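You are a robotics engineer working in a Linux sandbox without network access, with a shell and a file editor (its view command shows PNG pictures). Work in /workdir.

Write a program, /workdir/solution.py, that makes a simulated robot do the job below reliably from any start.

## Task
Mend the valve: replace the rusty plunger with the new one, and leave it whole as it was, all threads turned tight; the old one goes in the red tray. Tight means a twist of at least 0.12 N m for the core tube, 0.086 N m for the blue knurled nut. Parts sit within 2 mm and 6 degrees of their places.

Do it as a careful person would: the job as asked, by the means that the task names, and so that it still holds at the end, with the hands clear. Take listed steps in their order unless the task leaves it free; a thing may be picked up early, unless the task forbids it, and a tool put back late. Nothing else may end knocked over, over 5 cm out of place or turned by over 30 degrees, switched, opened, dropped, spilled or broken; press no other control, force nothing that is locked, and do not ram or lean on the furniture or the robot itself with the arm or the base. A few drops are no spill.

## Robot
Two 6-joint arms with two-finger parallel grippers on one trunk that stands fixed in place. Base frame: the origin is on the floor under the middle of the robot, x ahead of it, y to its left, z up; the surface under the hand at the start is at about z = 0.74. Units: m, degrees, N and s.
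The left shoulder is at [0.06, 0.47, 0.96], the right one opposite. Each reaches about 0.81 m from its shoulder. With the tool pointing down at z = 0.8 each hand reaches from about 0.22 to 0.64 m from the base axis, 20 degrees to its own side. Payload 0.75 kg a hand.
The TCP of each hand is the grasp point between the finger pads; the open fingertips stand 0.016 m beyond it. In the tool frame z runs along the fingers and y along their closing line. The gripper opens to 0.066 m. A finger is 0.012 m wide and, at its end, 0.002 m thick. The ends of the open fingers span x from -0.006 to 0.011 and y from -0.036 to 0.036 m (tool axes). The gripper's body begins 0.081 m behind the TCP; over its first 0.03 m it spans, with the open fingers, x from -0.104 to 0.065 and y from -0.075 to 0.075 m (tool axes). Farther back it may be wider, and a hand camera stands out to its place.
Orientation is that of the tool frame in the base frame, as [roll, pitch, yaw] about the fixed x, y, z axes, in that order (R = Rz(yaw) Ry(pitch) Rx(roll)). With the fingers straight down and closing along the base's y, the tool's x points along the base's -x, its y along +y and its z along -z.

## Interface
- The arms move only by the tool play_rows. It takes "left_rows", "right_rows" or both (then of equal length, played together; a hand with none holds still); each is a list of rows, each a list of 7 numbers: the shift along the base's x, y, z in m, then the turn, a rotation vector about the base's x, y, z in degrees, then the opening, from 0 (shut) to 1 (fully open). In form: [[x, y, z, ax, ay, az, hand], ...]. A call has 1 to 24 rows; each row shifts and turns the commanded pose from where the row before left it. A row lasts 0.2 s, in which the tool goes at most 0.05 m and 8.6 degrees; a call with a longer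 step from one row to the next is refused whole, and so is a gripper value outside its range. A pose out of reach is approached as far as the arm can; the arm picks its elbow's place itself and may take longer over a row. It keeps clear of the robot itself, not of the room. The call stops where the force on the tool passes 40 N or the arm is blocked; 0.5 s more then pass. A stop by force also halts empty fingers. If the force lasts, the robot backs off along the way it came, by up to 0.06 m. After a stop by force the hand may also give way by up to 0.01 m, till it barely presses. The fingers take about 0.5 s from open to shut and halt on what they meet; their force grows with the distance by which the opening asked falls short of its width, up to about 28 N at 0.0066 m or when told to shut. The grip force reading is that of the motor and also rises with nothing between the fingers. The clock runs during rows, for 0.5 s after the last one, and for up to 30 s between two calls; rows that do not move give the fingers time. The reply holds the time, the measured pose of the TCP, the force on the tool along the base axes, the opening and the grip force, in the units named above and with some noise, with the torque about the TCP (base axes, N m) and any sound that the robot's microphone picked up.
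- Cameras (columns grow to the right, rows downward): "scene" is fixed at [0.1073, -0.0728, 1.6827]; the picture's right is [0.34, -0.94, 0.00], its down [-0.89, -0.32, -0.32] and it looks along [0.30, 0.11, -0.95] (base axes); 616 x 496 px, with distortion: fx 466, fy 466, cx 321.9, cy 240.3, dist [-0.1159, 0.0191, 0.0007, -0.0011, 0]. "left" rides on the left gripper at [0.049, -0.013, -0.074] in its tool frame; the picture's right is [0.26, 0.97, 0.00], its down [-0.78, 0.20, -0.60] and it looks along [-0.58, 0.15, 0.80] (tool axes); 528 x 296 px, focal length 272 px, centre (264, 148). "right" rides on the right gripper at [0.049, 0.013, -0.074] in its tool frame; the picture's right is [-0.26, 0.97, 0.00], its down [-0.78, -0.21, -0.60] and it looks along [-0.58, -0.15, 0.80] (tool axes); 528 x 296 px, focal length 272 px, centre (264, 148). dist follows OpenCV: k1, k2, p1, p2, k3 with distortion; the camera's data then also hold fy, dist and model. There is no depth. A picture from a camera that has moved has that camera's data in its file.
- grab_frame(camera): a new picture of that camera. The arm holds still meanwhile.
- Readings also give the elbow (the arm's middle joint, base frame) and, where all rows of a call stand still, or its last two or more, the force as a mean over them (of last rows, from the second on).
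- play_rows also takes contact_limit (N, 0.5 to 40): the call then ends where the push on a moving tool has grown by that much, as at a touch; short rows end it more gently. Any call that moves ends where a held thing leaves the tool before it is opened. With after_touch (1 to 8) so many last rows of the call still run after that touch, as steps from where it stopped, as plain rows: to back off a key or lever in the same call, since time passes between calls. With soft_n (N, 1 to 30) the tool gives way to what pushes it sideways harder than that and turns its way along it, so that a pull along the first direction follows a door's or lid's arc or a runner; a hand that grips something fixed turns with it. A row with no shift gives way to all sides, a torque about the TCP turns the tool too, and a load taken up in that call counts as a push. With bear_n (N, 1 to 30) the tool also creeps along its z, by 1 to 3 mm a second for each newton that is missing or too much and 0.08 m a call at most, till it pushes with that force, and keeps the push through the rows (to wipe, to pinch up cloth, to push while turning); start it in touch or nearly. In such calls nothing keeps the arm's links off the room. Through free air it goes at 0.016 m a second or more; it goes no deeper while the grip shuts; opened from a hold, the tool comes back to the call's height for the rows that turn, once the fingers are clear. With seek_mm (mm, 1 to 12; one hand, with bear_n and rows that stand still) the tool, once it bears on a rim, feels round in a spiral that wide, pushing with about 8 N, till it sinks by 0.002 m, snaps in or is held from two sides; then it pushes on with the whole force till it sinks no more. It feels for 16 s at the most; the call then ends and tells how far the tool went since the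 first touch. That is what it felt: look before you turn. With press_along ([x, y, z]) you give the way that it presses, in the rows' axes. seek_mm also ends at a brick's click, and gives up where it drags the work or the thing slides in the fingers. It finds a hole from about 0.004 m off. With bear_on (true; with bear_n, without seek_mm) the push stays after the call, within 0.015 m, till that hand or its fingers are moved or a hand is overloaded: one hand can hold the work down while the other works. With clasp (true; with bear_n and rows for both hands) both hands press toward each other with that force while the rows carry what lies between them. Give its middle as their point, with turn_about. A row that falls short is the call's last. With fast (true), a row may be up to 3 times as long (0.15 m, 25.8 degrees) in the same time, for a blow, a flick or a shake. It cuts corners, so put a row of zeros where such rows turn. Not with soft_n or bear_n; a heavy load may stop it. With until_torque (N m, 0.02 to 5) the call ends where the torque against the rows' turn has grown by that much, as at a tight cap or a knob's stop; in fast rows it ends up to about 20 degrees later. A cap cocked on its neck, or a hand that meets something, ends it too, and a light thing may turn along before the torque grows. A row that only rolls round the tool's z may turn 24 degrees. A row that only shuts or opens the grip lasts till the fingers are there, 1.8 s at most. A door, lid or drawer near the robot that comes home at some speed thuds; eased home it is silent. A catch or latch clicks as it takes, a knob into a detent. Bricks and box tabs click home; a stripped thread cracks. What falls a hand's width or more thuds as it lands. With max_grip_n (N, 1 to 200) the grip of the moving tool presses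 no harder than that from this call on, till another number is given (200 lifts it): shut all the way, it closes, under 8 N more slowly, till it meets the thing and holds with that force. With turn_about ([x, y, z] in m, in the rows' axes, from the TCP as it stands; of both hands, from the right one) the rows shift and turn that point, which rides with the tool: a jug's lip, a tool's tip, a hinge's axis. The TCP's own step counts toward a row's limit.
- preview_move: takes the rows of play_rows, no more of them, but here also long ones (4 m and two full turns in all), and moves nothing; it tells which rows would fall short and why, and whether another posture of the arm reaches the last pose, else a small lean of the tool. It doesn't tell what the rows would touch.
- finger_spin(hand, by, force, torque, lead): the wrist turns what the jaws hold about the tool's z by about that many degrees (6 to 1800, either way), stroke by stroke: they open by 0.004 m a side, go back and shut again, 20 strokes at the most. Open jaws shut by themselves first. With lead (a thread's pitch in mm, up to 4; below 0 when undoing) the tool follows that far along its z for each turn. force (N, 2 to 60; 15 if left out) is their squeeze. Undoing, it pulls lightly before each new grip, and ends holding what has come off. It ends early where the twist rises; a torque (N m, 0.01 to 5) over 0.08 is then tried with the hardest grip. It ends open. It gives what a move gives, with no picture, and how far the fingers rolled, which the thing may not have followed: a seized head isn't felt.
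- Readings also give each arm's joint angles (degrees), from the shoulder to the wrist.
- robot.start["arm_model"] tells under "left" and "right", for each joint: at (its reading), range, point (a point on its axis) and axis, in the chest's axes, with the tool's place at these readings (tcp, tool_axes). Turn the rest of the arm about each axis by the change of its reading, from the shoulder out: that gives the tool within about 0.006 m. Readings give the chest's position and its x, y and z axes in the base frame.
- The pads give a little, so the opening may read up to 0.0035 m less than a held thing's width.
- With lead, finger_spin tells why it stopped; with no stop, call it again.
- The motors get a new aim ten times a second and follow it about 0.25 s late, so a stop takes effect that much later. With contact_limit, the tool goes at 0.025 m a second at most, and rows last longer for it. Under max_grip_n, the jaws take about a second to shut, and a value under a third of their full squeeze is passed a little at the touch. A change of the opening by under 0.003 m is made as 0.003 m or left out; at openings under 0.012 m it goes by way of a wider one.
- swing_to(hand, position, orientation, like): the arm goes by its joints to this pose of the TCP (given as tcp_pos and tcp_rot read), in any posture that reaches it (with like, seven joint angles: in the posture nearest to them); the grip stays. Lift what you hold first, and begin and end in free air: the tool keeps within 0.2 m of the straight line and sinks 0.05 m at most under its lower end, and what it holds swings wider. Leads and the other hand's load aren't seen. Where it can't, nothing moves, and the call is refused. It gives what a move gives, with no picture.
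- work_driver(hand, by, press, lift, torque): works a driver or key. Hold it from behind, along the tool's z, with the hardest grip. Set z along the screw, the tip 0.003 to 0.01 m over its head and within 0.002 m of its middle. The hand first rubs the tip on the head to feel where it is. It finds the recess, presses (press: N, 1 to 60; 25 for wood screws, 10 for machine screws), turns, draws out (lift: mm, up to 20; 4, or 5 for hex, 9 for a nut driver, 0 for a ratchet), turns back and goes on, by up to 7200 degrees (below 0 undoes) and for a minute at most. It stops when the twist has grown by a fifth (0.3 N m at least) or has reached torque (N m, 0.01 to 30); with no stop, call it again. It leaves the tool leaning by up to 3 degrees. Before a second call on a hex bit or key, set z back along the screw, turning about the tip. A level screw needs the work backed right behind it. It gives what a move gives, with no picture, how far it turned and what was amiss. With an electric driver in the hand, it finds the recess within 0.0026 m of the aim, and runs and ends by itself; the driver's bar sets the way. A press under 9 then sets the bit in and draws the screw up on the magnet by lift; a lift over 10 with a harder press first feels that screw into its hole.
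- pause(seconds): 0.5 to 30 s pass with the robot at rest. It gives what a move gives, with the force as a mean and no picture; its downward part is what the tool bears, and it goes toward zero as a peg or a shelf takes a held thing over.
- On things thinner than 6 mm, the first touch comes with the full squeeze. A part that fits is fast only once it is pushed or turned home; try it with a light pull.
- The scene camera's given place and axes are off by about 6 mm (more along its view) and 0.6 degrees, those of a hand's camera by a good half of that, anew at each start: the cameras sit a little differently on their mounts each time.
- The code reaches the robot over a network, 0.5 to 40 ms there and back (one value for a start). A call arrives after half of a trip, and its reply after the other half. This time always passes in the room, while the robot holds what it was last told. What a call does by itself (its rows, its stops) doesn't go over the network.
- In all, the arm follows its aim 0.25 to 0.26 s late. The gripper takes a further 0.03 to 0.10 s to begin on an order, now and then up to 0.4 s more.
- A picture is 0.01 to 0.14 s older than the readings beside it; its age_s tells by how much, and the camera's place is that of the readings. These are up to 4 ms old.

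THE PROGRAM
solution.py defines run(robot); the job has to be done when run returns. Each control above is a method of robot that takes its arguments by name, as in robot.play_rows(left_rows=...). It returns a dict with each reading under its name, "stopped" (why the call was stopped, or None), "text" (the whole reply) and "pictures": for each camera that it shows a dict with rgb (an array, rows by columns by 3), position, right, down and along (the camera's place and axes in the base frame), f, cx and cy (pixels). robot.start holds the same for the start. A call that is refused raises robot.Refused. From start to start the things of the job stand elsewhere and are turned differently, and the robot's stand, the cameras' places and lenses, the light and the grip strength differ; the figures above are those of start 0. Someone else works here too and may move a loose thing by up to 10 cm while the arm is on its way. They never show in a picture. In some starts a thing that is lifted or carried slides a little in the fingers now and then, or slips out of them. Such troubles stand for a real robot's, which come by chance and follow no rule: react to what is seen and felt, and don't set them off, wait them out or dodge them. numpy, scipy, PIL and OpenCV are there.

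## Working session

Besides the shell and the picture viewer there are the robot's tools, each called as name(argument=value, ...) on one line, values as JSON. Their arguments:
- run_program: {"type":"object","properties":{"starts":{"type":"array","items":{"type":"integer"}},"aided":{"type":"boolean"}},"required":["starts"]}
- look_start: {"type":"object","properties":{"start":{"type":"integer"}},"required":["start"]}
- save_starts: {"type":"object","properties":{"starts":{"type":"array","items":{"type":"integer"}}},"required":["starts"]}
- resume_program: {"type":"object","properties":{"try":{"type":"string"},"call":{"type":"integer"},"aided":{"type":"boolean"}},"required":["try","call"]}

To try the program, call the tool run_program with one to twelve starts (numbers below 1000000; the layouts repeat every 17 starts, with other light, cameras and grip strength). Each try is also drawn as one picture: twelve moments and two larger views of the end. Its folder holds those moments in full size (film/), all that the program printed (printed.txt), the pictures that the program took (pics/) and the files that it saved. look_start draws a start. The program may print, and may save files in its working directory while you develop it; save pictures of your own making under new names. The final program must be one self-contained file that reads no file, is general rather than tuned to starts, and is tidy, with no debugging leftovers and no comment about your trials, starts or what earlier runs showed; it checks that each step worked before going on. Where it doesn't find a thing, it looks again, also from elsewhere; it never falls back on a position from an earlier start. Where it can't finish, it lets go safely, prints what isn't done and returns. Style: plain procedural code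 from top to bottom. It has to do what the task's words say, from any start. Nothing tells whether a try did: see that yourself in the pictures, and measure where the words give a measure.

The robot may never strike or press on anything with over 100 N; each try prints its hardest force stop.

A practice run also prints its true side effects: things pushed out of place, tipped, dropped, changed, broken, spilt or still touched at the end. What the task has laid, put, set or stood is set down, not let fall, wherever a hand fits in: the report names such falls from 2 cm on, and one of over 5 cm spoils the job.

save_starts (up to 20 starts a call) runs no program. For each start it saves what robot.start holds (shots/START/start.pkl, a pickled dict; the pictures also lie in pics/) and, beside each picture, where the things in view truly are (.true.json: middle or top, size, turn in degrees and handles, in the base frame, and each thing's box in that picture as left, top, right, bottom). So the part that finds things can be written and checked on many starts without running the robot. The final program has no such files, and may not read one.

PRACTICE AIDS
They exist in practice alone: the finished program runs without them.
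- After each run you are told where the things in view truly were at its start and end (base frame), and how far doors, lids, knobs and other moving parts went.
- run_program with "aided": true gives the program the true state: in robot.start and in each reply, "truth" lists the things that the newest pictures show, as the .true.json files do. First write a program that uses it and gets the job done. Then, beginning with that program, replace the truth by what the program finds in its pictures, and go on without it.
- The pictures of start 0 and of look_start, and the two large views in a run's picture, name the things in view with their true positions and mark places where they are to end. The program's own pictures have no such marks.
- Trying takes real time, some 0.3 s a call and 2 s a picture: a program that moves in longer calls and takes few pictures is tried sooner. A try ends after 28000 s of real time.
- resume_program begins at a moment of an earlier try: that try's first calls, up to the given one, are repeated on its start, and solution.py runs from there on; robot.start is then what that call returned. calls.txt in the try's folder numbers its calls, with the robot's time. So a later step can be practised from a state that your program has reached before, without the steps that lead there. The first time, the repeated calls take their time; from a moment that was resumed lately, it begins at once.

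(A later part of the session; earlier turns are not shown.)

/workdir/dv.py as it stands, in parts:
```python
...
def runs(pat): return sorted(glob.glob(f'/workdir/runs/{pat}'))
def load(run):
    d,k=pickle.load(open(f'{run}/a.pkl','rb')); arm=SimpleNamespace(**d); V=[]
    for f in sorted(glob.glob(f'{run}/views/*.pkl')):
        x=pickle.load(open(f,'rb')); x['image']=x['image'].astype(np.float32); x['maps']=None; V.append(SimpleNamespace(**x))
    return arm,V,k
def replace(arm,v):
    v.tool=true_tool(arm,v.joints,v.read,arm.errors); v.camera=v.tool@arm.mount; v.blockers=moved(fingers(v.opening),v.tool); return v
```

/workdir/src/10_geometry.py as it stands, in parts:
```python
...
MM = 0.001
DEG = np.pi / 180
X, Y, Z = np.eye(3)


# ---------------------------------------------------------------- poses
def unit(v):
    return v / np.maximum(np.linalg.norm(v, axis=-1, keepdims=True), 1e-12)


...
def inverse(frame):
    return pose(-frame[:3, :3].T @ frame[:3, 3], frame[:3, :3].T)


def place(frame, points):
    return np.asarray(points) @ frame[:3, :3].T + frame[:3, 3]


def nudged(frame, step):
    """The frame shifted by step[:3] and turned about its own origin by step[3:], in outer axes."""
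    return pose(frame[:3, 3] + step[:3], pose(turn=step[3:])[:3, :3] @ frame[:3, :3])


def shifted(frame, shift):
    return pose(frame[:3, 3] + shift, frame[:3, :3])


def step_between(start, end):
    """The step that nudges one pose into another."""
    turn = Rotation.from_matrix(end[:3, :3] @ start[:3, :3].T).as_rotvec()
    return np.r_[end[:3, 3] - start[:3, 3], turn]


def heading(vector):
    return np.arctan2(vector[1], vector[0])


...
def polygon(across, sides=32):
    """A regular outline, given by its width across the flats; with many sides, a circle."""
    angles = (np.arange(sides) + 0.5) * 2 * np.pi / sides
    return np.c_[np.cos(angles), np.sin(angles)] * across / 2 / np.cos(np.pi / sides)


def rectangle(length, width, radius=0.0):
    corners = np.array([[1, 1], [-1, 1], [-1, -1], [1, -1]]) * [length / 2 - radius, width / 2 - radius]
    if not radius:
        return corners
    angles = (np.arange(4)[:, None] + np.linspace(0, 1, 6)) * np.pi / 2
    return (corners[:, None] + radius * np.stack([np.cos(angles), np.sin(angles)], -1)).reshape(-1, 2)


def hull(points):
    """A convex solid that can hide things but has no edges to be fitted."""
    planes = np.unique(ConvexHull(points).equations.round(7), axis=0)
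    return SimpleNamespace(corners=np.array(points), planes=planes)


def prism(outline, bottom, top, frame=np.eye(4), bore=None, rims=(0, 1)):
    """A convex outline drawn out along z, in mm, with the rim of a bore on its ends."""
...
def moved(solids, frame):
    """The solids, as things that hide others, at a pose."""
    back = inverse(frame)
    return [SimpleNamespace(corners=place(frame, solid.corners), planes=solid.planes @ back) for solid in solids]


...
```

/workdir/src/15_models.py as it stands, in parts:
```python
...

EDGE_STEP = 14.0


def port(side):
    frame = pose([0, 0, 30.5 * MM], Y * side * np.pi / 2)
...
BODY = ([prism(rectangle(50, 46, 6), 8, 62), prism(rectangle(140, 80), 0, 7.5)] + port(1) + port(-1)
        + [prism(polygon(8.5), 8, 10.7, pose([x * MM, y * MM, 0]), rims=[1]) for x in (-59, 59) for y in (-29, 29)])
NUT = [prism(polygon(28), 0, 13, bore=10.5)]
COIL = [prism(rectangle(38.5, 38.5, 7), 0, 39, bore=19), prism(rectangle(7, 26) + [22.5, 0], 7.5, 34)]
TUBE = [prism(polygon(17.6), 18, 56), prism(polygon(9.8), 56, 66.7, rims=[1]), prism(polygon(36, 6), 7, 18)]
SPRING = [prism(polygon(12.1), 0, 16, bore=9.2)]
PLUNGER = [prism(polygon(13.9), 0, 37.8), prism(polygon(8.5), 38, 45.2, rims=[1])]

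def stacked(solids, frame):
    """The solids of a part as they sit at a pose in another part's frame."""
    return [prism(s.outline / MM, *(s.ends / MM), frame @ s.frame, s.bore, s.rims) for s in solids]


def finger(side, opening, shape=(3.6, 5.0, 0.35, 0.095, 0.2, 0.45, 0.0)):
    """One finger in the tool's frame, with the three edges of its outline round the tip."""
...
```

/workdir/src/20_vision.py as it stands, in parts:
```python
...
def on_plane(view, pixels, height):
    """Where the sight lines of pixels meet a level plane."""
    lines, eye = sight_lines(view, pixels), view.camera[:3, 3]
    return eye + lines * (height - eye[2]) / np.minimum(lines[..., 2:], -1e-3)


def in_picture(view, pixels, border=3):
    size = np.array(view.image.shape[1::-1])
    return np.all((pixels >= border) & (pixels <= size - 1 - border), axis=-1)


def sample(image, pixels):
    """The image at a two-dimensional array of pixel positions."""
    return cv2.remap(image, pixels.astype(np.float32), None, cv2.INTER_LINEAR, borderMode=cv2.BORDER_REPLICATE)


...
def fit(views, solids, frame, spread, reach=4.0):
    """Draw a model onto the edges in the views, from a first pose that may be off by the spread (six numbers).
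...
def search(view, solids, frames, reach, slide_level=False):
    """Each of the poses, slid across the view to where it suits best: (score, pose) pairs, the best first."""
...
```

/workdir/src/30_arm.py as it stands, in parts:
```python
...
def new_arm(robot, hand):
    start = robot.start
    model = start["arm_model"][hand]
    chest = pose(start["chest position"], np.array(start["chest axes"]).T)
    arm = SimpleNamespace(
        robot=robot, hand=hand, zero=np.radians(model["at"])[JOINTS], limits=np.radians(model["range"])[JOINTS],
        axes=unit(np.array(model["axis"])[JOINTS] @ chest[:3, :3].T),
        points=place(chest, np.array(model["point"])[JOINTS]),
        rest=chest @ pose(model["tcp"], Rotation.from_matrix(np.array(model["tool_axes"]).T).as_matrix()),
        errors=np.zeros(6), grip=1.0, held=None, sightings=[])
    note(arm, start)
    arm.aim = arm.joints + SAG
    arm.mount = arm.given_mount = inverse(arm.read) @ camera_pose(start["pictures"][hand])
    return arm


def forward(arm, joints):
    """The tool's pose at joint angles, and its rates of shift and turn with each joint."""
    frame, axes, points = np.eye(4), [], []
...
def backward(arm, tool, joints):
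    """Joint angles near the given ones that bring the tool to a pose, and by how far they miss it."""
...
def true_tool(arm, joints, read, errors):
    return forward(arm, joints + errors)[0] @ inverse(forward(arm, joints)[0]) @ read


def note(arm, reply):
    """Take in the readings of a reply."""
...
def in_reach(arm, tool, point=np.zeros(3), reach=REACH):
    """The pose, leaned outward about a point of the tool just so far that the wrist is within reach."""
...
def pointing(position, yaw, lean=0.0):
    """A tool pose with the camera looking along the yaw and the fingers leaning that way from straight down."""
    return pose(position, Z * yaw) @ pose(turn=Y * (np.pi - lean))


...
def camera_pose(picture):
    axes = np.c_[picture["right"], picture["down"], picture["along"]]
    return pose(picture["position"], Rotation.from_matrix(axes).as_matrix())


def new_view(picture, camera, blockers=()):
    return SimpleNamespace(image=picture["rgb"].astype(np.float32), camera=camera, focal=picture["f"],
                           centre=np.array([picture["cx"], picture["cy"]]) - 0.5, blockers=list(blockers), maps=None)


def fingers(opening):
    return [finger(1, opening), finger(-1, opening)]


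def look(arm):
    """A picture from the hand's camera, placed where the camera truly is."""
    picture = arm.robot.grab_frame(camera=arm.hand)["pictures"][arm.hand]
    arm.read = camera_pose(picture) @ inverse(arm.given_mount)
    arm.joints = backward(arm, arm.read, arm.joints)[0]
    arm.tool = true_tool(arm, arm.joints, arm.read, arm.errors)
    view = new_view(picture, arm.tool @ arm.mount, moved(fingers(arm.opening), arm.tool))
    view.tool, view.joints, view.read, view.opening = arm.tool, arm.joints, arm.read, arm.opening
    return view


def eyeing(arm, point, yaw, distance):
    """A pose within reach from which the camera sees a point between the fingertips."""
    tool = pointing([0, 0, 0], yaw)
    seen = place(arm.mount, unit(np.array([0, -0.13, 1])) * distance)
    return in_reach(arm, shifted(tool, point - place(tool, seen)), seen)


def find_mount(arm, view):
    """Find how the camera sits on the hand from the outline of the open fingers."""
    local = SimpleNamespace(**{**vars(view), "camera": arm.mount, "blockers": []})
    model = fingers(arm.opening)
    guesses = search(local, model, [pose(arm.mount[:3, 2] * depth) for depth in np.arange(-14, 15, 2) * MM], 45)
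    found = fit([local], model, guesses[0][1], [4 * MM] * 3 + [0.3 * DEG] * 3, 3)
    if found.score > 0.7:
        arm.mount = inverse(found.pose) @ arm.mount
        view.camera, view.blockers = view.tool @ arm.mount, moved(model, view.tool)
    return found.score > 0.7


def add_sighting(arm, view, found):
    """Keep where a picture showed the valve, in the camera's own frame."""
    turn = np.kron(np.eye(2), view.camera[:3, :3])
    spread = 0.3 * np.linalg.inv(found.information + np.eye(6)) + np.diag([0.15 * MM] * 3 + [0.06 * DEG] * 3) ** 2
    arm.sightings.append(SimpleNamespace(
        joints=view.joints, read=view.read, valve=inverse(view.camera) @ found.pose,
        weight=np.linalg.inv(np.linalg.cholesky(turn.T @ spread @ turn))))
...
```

View /workdir/v/a.png

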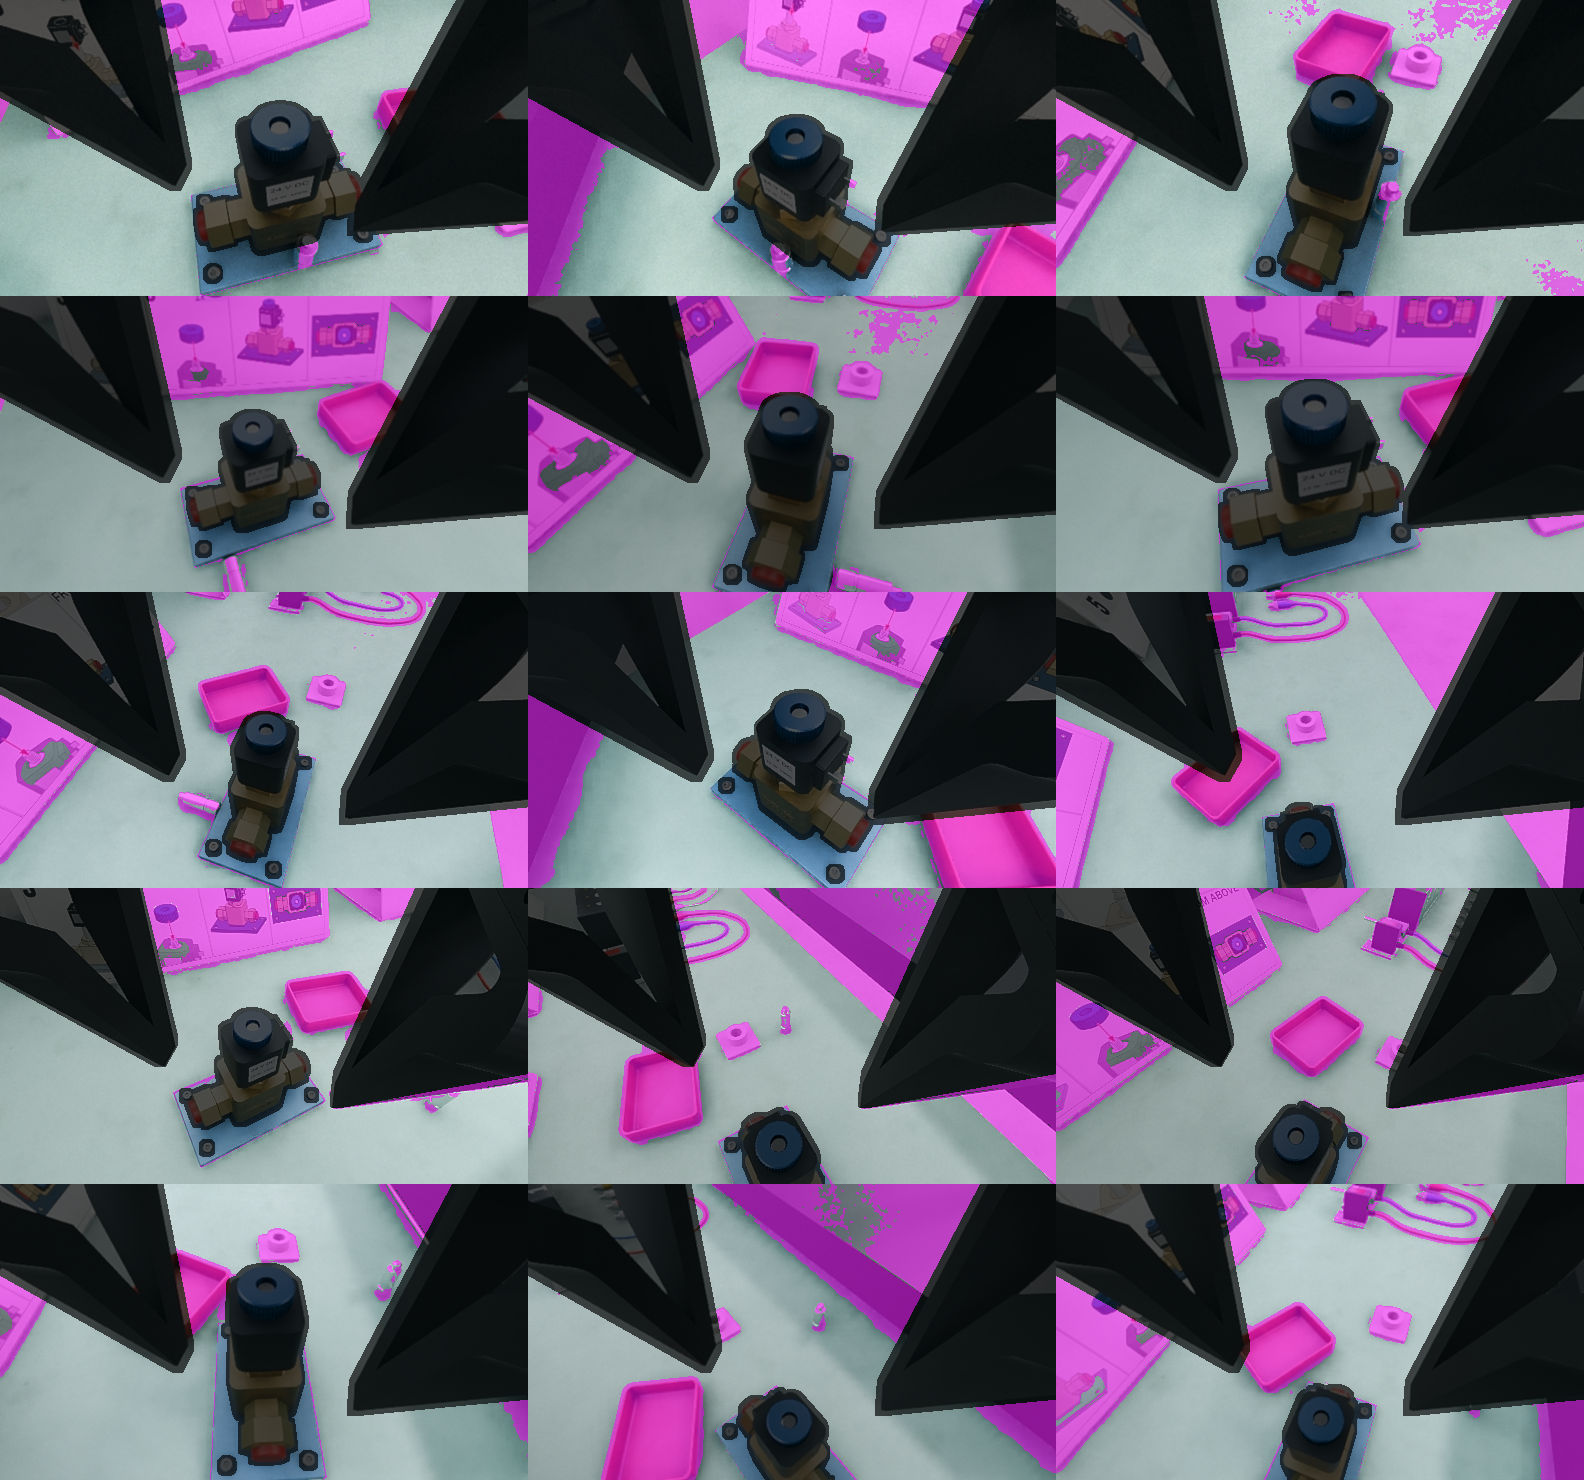

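```bash
cd /workdir; python3 - <<'E'
s=open('src/15_models.py').read()
s=s.replace('''EDGE_STEP = 14.0


''','')
s=s.replace('''

def stacked(''','''TRAY = [prism(rectangle(100, 76, 10), 0, 24)]
PLATFORM = hull([[x, y, z] for x in (-0.2, 0.185) for y in (-0.62, 0.62) for z in (0.78, 0.85)])  # the arms' own base


def stacked(''')
open('src/15_models.py','w').write(s)

s=open('src/20_vision.py').read()
s=s.replace('''pictures

def project''','''pictures

EDGE_STEP = 14.0  # the step in colour that counts as half an edge


def project''')
s+='''

def match(view, solids, frames, reach, spread, slide_level=True):
    """Search from several poses and fit the most promising: the best fit."""
    guesses = [frame for _, frame in search(view, solids, frames, reach, slide_level)[:3]]
    rough = max((fit([view], solids, guess, spread, 5) for guess in guesses), key=lambda found: found.score)
    return fit([view], solids, rough.pose, np.array(spread) / 2, 2.5)


def colours(view):
    """For each pixel, as logarithms: red and blue against green, lightness, and lightness against the surroundings."""
    if view.colours is None:
        red, green, blue = np.moveaxis(np.log(cv2.GaussianBlur(view.image, (0, 0), 1.0) + 8), 2, 0)
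        around = np.log(cv2.medianBlur(view.image[..., 1].astype(np.uint8), 31) + np.float32(8))
        view.colours = np.dstack([red - green, blue - green, green, green - around])
    return view.colours


def silhouette(view, solids, grow=0):
    """The pixels that placed solids cover, grown by some pixels."""
    mask = np.zeros(view.image.shape[:2], np.uint8)
    for solid in solids:
        if (place(inverse(view.camera), solid.corners)[:, 2] > 2 * MM).all():
            outline = np.clip(project(view, solid.corners), -5000, 5000).round().astype(np.int32)
            cv2.fillConvexPoly(mask, cv2.convexHull(outline), 1)
    return cv2.dilate(mask, np.ones((2 * grow + 1, 2 * grow + 1))) > 0


def patches(mask, gap):
    """The areas and middles of a mask's patches, rid of specks and joined over gaps, the largest first."""
    mask = cv2.morphologyEx(mask.astype(np.uint8), cv2.MORPH_OPEN, np.ones((3, 3)))
    mask = cv2.morphologyEx(mask, cv2.MORPH_CLOSE, np.ones((gap, gap)))
    _, _, stats, middles = cv2.connectedComponentsWithStats(mask)
    return sorted(zip(stats[1:, cv2.CC_STAT_AREA], middles[1:]), key=lambda patch: -patch[0])
'''
open('src/20_vision.py','w').write(s)

s=open('src/30_arm.py').read()
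a=s.index('def new_view(')
s=s[:a]+'''def fingers(opening):
    return [finger(1, opening), finger(-1, opening)]


def placed(arm, view):
    """Put a view's camera where it truly was, by all that is known of the arm."""
    view.tool = true_tool(arm, view.joints, view.read, arm.errors)
    view.camera = view.tool @ arm.mount
    view.blockers = view.fingers = moved(fingers(view.opening), view.tool)
    return view


def look(arm):
    """A picture from the hand's camera."""
    picture = arm.robot.grab_frame(camera=arm.hand)["pictures"][arm.hand]
    arm.read = camera_pose(picture) @ inverse(arm.given_mount)
    arm.joints = backward(arm, arm.read, arm.joints)[0]
    arm.tool = true_tool(arm, arm.joints, arm.read, arm.errors)
    return placed(arm, SimpleNamespace(
        image=picture["rgb"].astype(np.float32), focal=picture["f"], maps=None, colours=None,
        centre=np.array([picture["cx"], picture["cy"]]) - 0.5, joints=arm.joints, read=arm.read, opening=arm.opening))


def eyeing(arm, point, yaw, distance):
    """A pose within reach from which the camera sees a point between the fingertips."""
    tool = pointing([0, 0, 0], yaw)
    seen = place(arm.mount, unit(np.array([0, -0.13, 1])) * distance)
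    return in_reach(arm, shifted(tool, point - place(tool, seen)), seen)


def find_mount(arm, view):
    """Find how the camera sits on the hand from the outline of the open fingers."""
    local = SimpleNamespace(**{**vars(view), "camera": arm.mount, "blockers": []})
    model = fingers(arm.opening)
    guesses = search(local, model, [pose(arm.mount[:3, 2] * depth) for depth in np.arange(-14, 15, 2) * MM], 45)
    found = fit([local], model, guesses[0][1], [4 * MM] * 3 + [0.3 * DEG] * 3, 3)
    if found.score > 0.65:
        arm.mount = arm.fingers_mount = inverse(found.pose) @ arm.mount
        placed(arm, view)


def sighting(view, found):
    """Where a picture showed the valve, in the camera's own frame, and how surely."""
    turn = np.kron(np.eye(2), view.camera[:3, :3])
    spread = 0.3 * np.linalg.inv(found.information + np.eye(6)) + np.diag([0.15 * MM] * 3 + [0.06 * DEG] * 3) ** 2
    return SimpleNamespace(view=view, valve=inverse(view.camera) @ found.pose,
                           weight=np.linalg.inv(np.linalg.cholesky(turn.T @ spread @ turn)))


def calibrate(arm, sightings, valve):
    """Work out the errors of the joints and of the camera's mount from sightings of the valve. Gives its pose."""
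    prior = np.r_[[1 * DEG] * 3, [2.5 * DEG] * 3, [0.3 * MM] * 3, [0.25 * DEG] * 3, 0.05, 0.05, 2 * MM, 0.2]

    def unpack(values):
        errors, mount, (x, y, z, yaw) = np.split(values * prior, [6, 12])
        there = pose([valve[0, 3] + x, valve[1, 3] + y, TABLE + z], Z * (heading(valve[:3, 0]) + yaw))
        return errors, nudged(pose(), mount) @ arm.fingers_mount, there

    def misses(values):
        errors, mount, there = unpack(values)
        rows = []
        for seen in sightings:
            camera = true_tool(arm, seen.view.joints, seen.view.read, errors) @ mount
            rows.append(seen.weight @ step_between(seen.valve, inverse(camera) @ there))
        rows = np.concatenate(rows)
        return np.r_[values, rows / (1 + rows ** 2 / 16) ** 0.25]

    first = np.r_[arm.errors / prior[:6], np.zeros(10)]
    arm.errors, arm.mount, valve = unpack(least_squares(misses, first, xtol=1e-3, ftol=1e-4).x)
    note(arm, arm.reply)
    return valve
'''
s=s.replace("errors=np.zeros(6), grip=1.0, held=None, sightings=[])","errors=np.zeros(6), grip=1.0, fingers_mount=None)")
open('src/30_arm.py','w').write(s)
s=open('src/10_geometry.py').read()
s=s.replace("X, Y, Z = np.eye(3)\n","X, Y, Z = np.eye(3)\nTABLE = 0.74  # about; the valve's sightings refine it\n")
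open('src/10_geometry.py','w').write(s)
E
cat > src/40_bench.py <<'E'
# ---------------------------------------------------------------- what is known of the bench

CELL = 5 * MM


def new_thing(name, solids, colour, seat=0, width=0, tip=0, **more):
    """A loose thing. In mm: the height of its seat in the valve, its width, and how high up the fingertips take it.

    `colour` tells its pixels by their redness, blueness and lightness against the table's.
    """
    corners = np.concatenate([solid.corners for solid in solids])
    thing = SimpleNamespace(
        name=name, solids=solids, colour=colour, seat=pose(Z * seat * MM), width=width * MM, tip=tip * MM,
        corners=corners, height=corners[:, 2].max(), period=0, lying=90 * DEG, squeeze=200, twist=0,
        pose=None, last_seen=None, seated=seat > 0, strokes=0)
    vars(thing).update(more)
    return thing


def new_job(robot):
    def reddish(red, blue, light):
        return (red > 0.18) & (blue < 0)

    def steel(red, blue, light):
        return (red < 0.22) & (abs(blue) < 0.2)

    job = SimpleNamespace(
        arm=new_arm(robot, "left"), valve=None, held=None, hold=None,
        nut=new_thing("nut", NUT, lambda red, blue, light: blue > 0.1, 113, 28, 2, twist=0.14),
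        coil=new_thing("coil", COIL, lambda red, blue, light: light < -0.4, 74, 38.5, 14, period=360 * DEG),
        tube=new_thing("core tube", TUBE, lambda red, blue, light: blue < 0.15, 56, 17.6, 28, period=60 * DEG,
                       lying=103.6 * DEG, twist=0.45),
        spring=new_thing("spring", SPRING, reddish, 80, 12.1, 3, squeeze=10),
        old=new_thing("rusty plunger", PLUNGER, reddish, 42, 13.9, 23),
        new=new_thing("new plunger", PLUNGER, steel, 42, 13.9, 23, seated=False),
        tray=new_thing("red tray", TRAY, lambda red, blue, light: red > 0.3, period=180 * DEG, lying=None))
    job.things = [job.nut, job.coil, job.tube, job.spring, job.old, job.new, job.tray]
    return job


def table(job):
    return job.valve[2, 3]


def middle(thing, frame):
    return place(frame, Z * thing.height / 2)


def upright(frame):
    return frame[2, 2] > 0.94


def outward(job, point):
    """The heading from the shoulder to a point."""
    return heading(point - job.arm.points[1])


def valve_solids(job):
    """The valve with those parts that are on it and show."""
    shown = [job.nut, job.coil] if job.coil.seated else [job.tube] if job.tube.seated else []
    return BODY + [solid for part in shown if part.seated and part is not job.held and part is not job.tube
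                   for solid in stacked(part.solids, part.seat)]


def standing_about(job, but=None):
    """The solids of the valve and of all things that rest at known places, but one."""
    solids = moved(BODY, job.valve)
    for thing in job.things:
        frame = job.valve @ thing.seat if thing.seated else thing.pose
        if frame is not None and thing is not but and thing is not job.held:
            solids += moved(thing.solids, frame)
    return solids


def view_for(job, thing, view):
    """The view, with all that may hide the thing as its blockers."""
    view.blockers = view.fingers + standing_about(job, thing)
    if job.held is not None and job.held is not thing:
        view.blockers += moved(job.held.solids, view.tool @ job.hold)
    return view


def distance_to(solids, points):
    """At least how far points are from the nearest of some solids; inside one, below zero."""
    return np.min([(points @ solid.planes[:, :3].T + solid.planes[:, 3]).max(-1) for solid in solids], axis=0)


def on_plate(job, points):
    return np.all(abs(place(inverse(job.valve), points)[..., :2]) < [70 * MM, 40 * MM], axis=-1)


def floor_under(job, point):
    """The height of what a thing would rest on there: the table, the valve's plate or the tray's floor."""
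    in_tray = job.tray.pose is not None and np.all(abs(place(inverse(job.tray.pose), point)[:2]) < [47 * MM, 35 * MM])
    return table(job) + (7.5 if on_plate(job, point) else 4 if in_tray else 0) * MM


def table_like(job, colour):
    """Where colours are the table's; in shadow it is darker and greener."""
    red, blue, light = np.moveaxis(colour[..., :3] - job.table_colour, -1, 0)
    return (red < 0.04) & (red > -0.18) & (abs(blue) < 0.06) & (light > -0.9)


def map_table(job, views):
    """Work out from the views which cells round the valve are bare table."""
    steps = np.arange(-0.45, 0.45, CELL)
    job.cells = job.valve[:3, 3] + np.stack(np.meshgrid(steps, steps, [0], indexing="ij"), -1)[:, :, 0]
    near = np.linalg.norm(job.cells - job.valve[:3, 3], axis=2) < 0.15
    seen, shown = [], []
    for view in views:
        pixels = project(view, job.cells)
        covered = silhouette(view, view_for(job, None, view).blockers, 3).astype(np.float32)
        seen.append(in_picture(view, pixels) & (sample(covered, pixels) == 0))
        shown.append(sample(colours(view), pixels))
    seen, shown = np.array(seen), np.array(shown)
    job.table_colour = np.median(shown[seen & near], axis=0)[:3]
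    bare = (seen & table_like(job, shown)).sum(0) > 0.35 * seen.sum(0)
    bare |= distance_to(standing_about(job), job.cells + Z * 4 * MM) < 10 * MM
    labels = cv2.connectedComponents(cv2.morphologyEx(bare.astype(np.uint8), cv2.MORPH_OPEN, np.ones((7, 7))))[1]
    job.bare = labels == np.bincount(labels[near & (labels > 0)]).argmax()


def spread_from(mask):
    """How far each cell of a mask is from its edge."""
    return cv2.distanceTransform(mask.astype(np.uint8), cv2.DIST_L2, 5) * CELL


def at_cells(job, values, points):
    index = np.round((points[..., :2] - job.cells[0, 0, :2]) / CELL).astype(int).clip(0, len(values) - 1)
    return values[index[..., 0], index[..., 1]]


def hand_points(opening):
    """Points on the outside of the fingers, the gripper's body and the wrist, in the tool's frame."""
    points = [[x, side * (opening / 2 / MM + y), 16 - up] for side in (1, -1) for up in (0, 6, 14, 25, 38, 52, 70)
              for x in (-1.4 - 0.35 * up, 8.6 + 0.2 * up) for y in (0, 2 + 0.4 * up)]
    points += [[x, y, z] for x in np.linspace(-104, 65, 9) for y in np.linspace(-75, 75, 7) for z in (-81, -111)]
    points += [[*corner, z] for corner in polygon(90, 8) for z in (-150, -190, -230)]
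    return np.array(points) * MM


def crowding(job, tool, opening, but=None):
    """How badly the hand lacks room at a pose: 0 with ample room, 1 where it touches something.

    Whatever isn't bare table is taken as a hill that rises steeply from its edge.
    """
    local = hand_points(opening)
    points, wanted = place(tool, local), 4 * MM + 0.25 * (16 * MM - local[:, 2]).clip(0, 0.1)
    height = points[:, 2] - table(job)
    inside = at_cells(job, spread_from(~job.bare) - spread_from(job.bare), points)
    hill = np.maximum(np.maximum(height - 0.02, 0) / 2.5 - inside, height - 0.3)
    room = np.minimum(distance_to(standing_about(job, but) + [PLATFORM], points), hill)
    return max(np.max(1 - np.minimum(room, 3 * height) / wanted), 0)


def free_spots(job):
    """Places on the table with room for a part and the hand, the best first and well apart."""
    from_valve = np.linalg.norm(job.cells - job.valve[:3, 3], axis=2)
    from_shoulder = np.linalg.norm((job.cells - job.arm.points[1])[..., :2], axis=2)
    room = np.min([spread_from(job.bare) - 0.01, distance_to(standing_about(job), job.cells + Z * 4 * MM) - 0.01,
                   from_valve - 0.085, job.cells[..., 0] - PLATFORM.corners[:, 0].max() - 0.04,
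                   0.6 - from_shoulder, from_shoulder - 0.22], axis=0)
    merit, spots = np.minimum(room, 0.05) - 0.1 * from_valve, []
    for _ in range(6):
        spots.append(job.cells[np.unravel_index(merit.argmax(), merit.shape)])
        merit[np.linalg.norm(job.cells - spots[-1], axis=2) < 0.05] = -1
    return spots
E
cat > src/50_finding.py <<'E'
# ---------------------------------------------------------------- finding things

def unexplained(job, view):
    """The pixels that show neither the table, the valve's plate nor anything known; and those of the known things."""
    colour, plate = colours(view), moved(BODY[1:2], job.valve)
    others = [solid for solid in view.blockers if not np.array_equal(solid.corners, plate[0].corners)]
    known = silhouette(view, others, 3) | silhouette(view, view.fingers, 6)
    known |= silhouette(view, plate, 3) & (cv2.erode(silhouette(view, plate).astype(np.uint8), np.ones((5, 5))) == 0)
    plain = np.where(silhouette(view, plate), colour[..., 1] - job.table_colour[1] > 0.1,
                     table_like(job, colour) & (abs(colour[..., 3]) < 0.11))
    return ~plain & ~known, known


def coloured_like(job, thing, view):
    return thing.colour(*np.moveaxis(colours(view)[..., :3] - job.table_colour, 2, 0))


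def resting(job, thing, point):
    """The poses in which a thing may rest with its middle over a point."""
    turns = [pose(turn=Z * yaw) for yaw in np.arange(0, max(thing.period, 0.1), 15 * DEG)]
    if thing.lying:
        turns += [pose(turn=Z * yaw) @ pose(turn=Y * thing.lying) for yaw in np.arange(0, 360, 20) * DEG]
    floor = floor_under(job, point) if thing.lying else table(job)
    return [shifted(turn, np.r_[(point - middle(thing, turn))[:2], floor - place(turn, thing.corners)[:, 2].min()])
            for turn in turns]


def stands_out(job, thing, frame, views, masks):
    """How well a thing's outline at a pose is filled with its colour and set off from what is round it (up to 1)."""
    solids, sums = moved(thing.solids, frame), np.zeros(4)
    for view, (odd, known) in zip(views, masks):
        inside = silhouette(view, solids) & ~known
        ring = silhouette(view, solids, 9) & ~silhouette(view, solids, 4) & ~known
        sums += [(odd & coloured_like(job, thing, view))[inside].sum(), inside.sum(), odd[ring].sum(), ring.sum()]
    return sums[0] / (sums[1] + 60) - sums[2] / (sums[3] + 1)


def leads(job, thing, views):
    """Poses at which the views seem to show a thing, the likeliest first."""
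    views = [view_for(job, thing, view) for view in views]
    masks = [unexplained(job, view) for view in views]
    size = np.ptp(thing.corners, axis=0)
    near_table, results = spread_from(~job.bare) < max(size) / 2 + 0.015, []
    for view, (odd, _) in zip(views, masks):
        for area, pixel in patches(odd & coloured_like(job, thing, view), 7):
            point = on_plane(view, pixel, table(job) + min(size) / 2)
            scale = view.focal / np.linalg.norm(point - view.camera[:3, 3])
            share = area / scale ** 2 / np.prod(np.sort(size)[1:])
            if not (0.08 < share < 2.2 and scale > 600 and at_cells(job, near_table, point)):
                continue
            found = match(view, thing.solids, resting(job, thing, point), int((max(size) / 3 + 0.01) * scale), ON_FLOOR)
            found = fit(views, thing.solids, min(resting(job, thing, middle(thing, found.pose)), key=lambda rest: (
                np.linalg.norm(step_between(rest, found.pose)[3:]))), ON_FLOOR, 3)
            results.append((found.score * stands_out(job, thing, found.pose, views, masks), found.score, found.pose))
    return sorted(results, key=lambda result: -result[0])


ON_FLOOR = [4 * MM, 4 * MM, 0.6 * MM, 0.3 * DEG, 0.3 * DEG, 12 * DEG]
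E
cat > t14.py <<'E'
from dv import *
import time,dv
C=pickle.load(open('cal.pkl','rb'))
def setup(run):
    arm,V,k=load(run); arm.errors,arm.mount,W=C[run]; dv.new_arm=lambda r,h:arm; job=new_job(None); job.valve=W
    for v in V: v.colours=None; placed(arm,v)
    return job,V[3:],k['truth']
if __name__=='__main__':
  for run in runs('029*')+runs('030*'):
    t0=time.time(); job,V,tr=setup(run); c=tr['core tube']; P=pose([*c['centre'][:2],.74],Z*c['yaw']*DEG); map_table(job,V); out=[]
    for th,n in ((job.tray,'red tray'),(job.new,'new plunger')):
        true=place(job.valve@inverse(P),tr[n]['centre']); L=leads(job,th,V)
        out.append(f'{len(L)}: '+' '.join(f'{a:.2f}/{s:.2f}/{np.linalg.norm(middle(th,p)-true)*1e3:.0f}{"" if upright(p) else "L%d"%(heading(p[:3,2])/DEG)}' for a,s,p in (L[:2]+[l for l in L[2:] if np.linalg.norm(middle(th,l[2])-true)>.02][:2])))
        th.pose=L[0][2] if L else None
    print(run[-8:],f'{time.time()-t0:.0f}s',' | '.join(out),flush=True)
E
time python3 t14.py
```

```text
9_start0 8s 12: 0.47/0.52/2 0.47/0.52/2 0.09/0.22/46 | 19: 0.29/0.57/1 0.28/0.57/1 0.23/0.39/109L87 0.16/0.25/97L-125
_start12 6s 8: 0.46/0.54/2 0.44/0.52/2 | 15: 0.33/0.44/2L-179 0.33/0.44/2L-179 0.25/0.37/224L91 0.03/0.25/205L4
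9_start2 6s 8: 0.45/0.49/3 0.45/0.49/3 | 14: 0.41/0.65/1 0.40/0.65/1 0.29/0.54/22L-109 0.27/0.51/22L-105
9_start5 8s 9: 0.51/0.58/2 0.51/0.57/2 0.07/0.22/31 0.06/0.22/29 | 20: 0.34/0.60/1 0.33/0.60/1 0.15/0.33/295L-104 0.09/0.26/204L134
9_start7 8s 11: 0.50/0.53/3 0.49/0.53/3 | 19: 0.25/0.57/0 0.24/0.56/0 0.20/0.33/151L-91 0.14/0.26/418L95
9_start9 8s 9: 0.61/0.65/3 0.60/0.64/3 0.16/0.37/36 | 19: 0.34/0.66/1 0.33/0.66/1 0.30/0.47/242L87 0.28/0.42/243L-85
_start20 7s 9: 0.47/0.51/2 0.46/0.50/2 | 19: 0.33/0.54/1 0.33/0.55/1 0.24/0.34/189L92 0.17/0.26/174L-5
_start31 3s 4: 0.34/0.40/6 0.34/0.40/6 | 8: 0.30/0.46/118L91 0.20/0.56/2 0.19/0.31/148L-94 0.04/0.13/431L-80
_start33 7s 10: 0.57/0.60/3 0.56/0.59/3 0.12/0.21/22 | 13: 0.37/0.52/1L44 0.37/0.51/1L44 0.28/0.44/235L137 0.20/0.37/271L139
_start40 8s 8: 0.49/0.55/4 0.49/0.55/4 0.13/0.26/27 | 23: 0.28/0.42/87L87 0.27/0.61/1 0.25/0.41/76L-179 0.14/0.41/24L-118
_start47 9s 11: 0.58/0.64/3 0.58/0.64/3 0.18/0.35/24 | 19: 0.31/0.49/49L179 0.25/0.68/1 0.24/0.44/62L-92 0.18/0.35/60L61
_start49 6s 8: 0.48/0.53/2 0.47/0.52/2 | 17: 0.32/0.46/87L-179 0.26/0.41/63L-91 0.20/0.32/89L-93 0.18/0.48/24L-119
real	1m26.475s
user	1m25.480s
sys	0m0.588s
```

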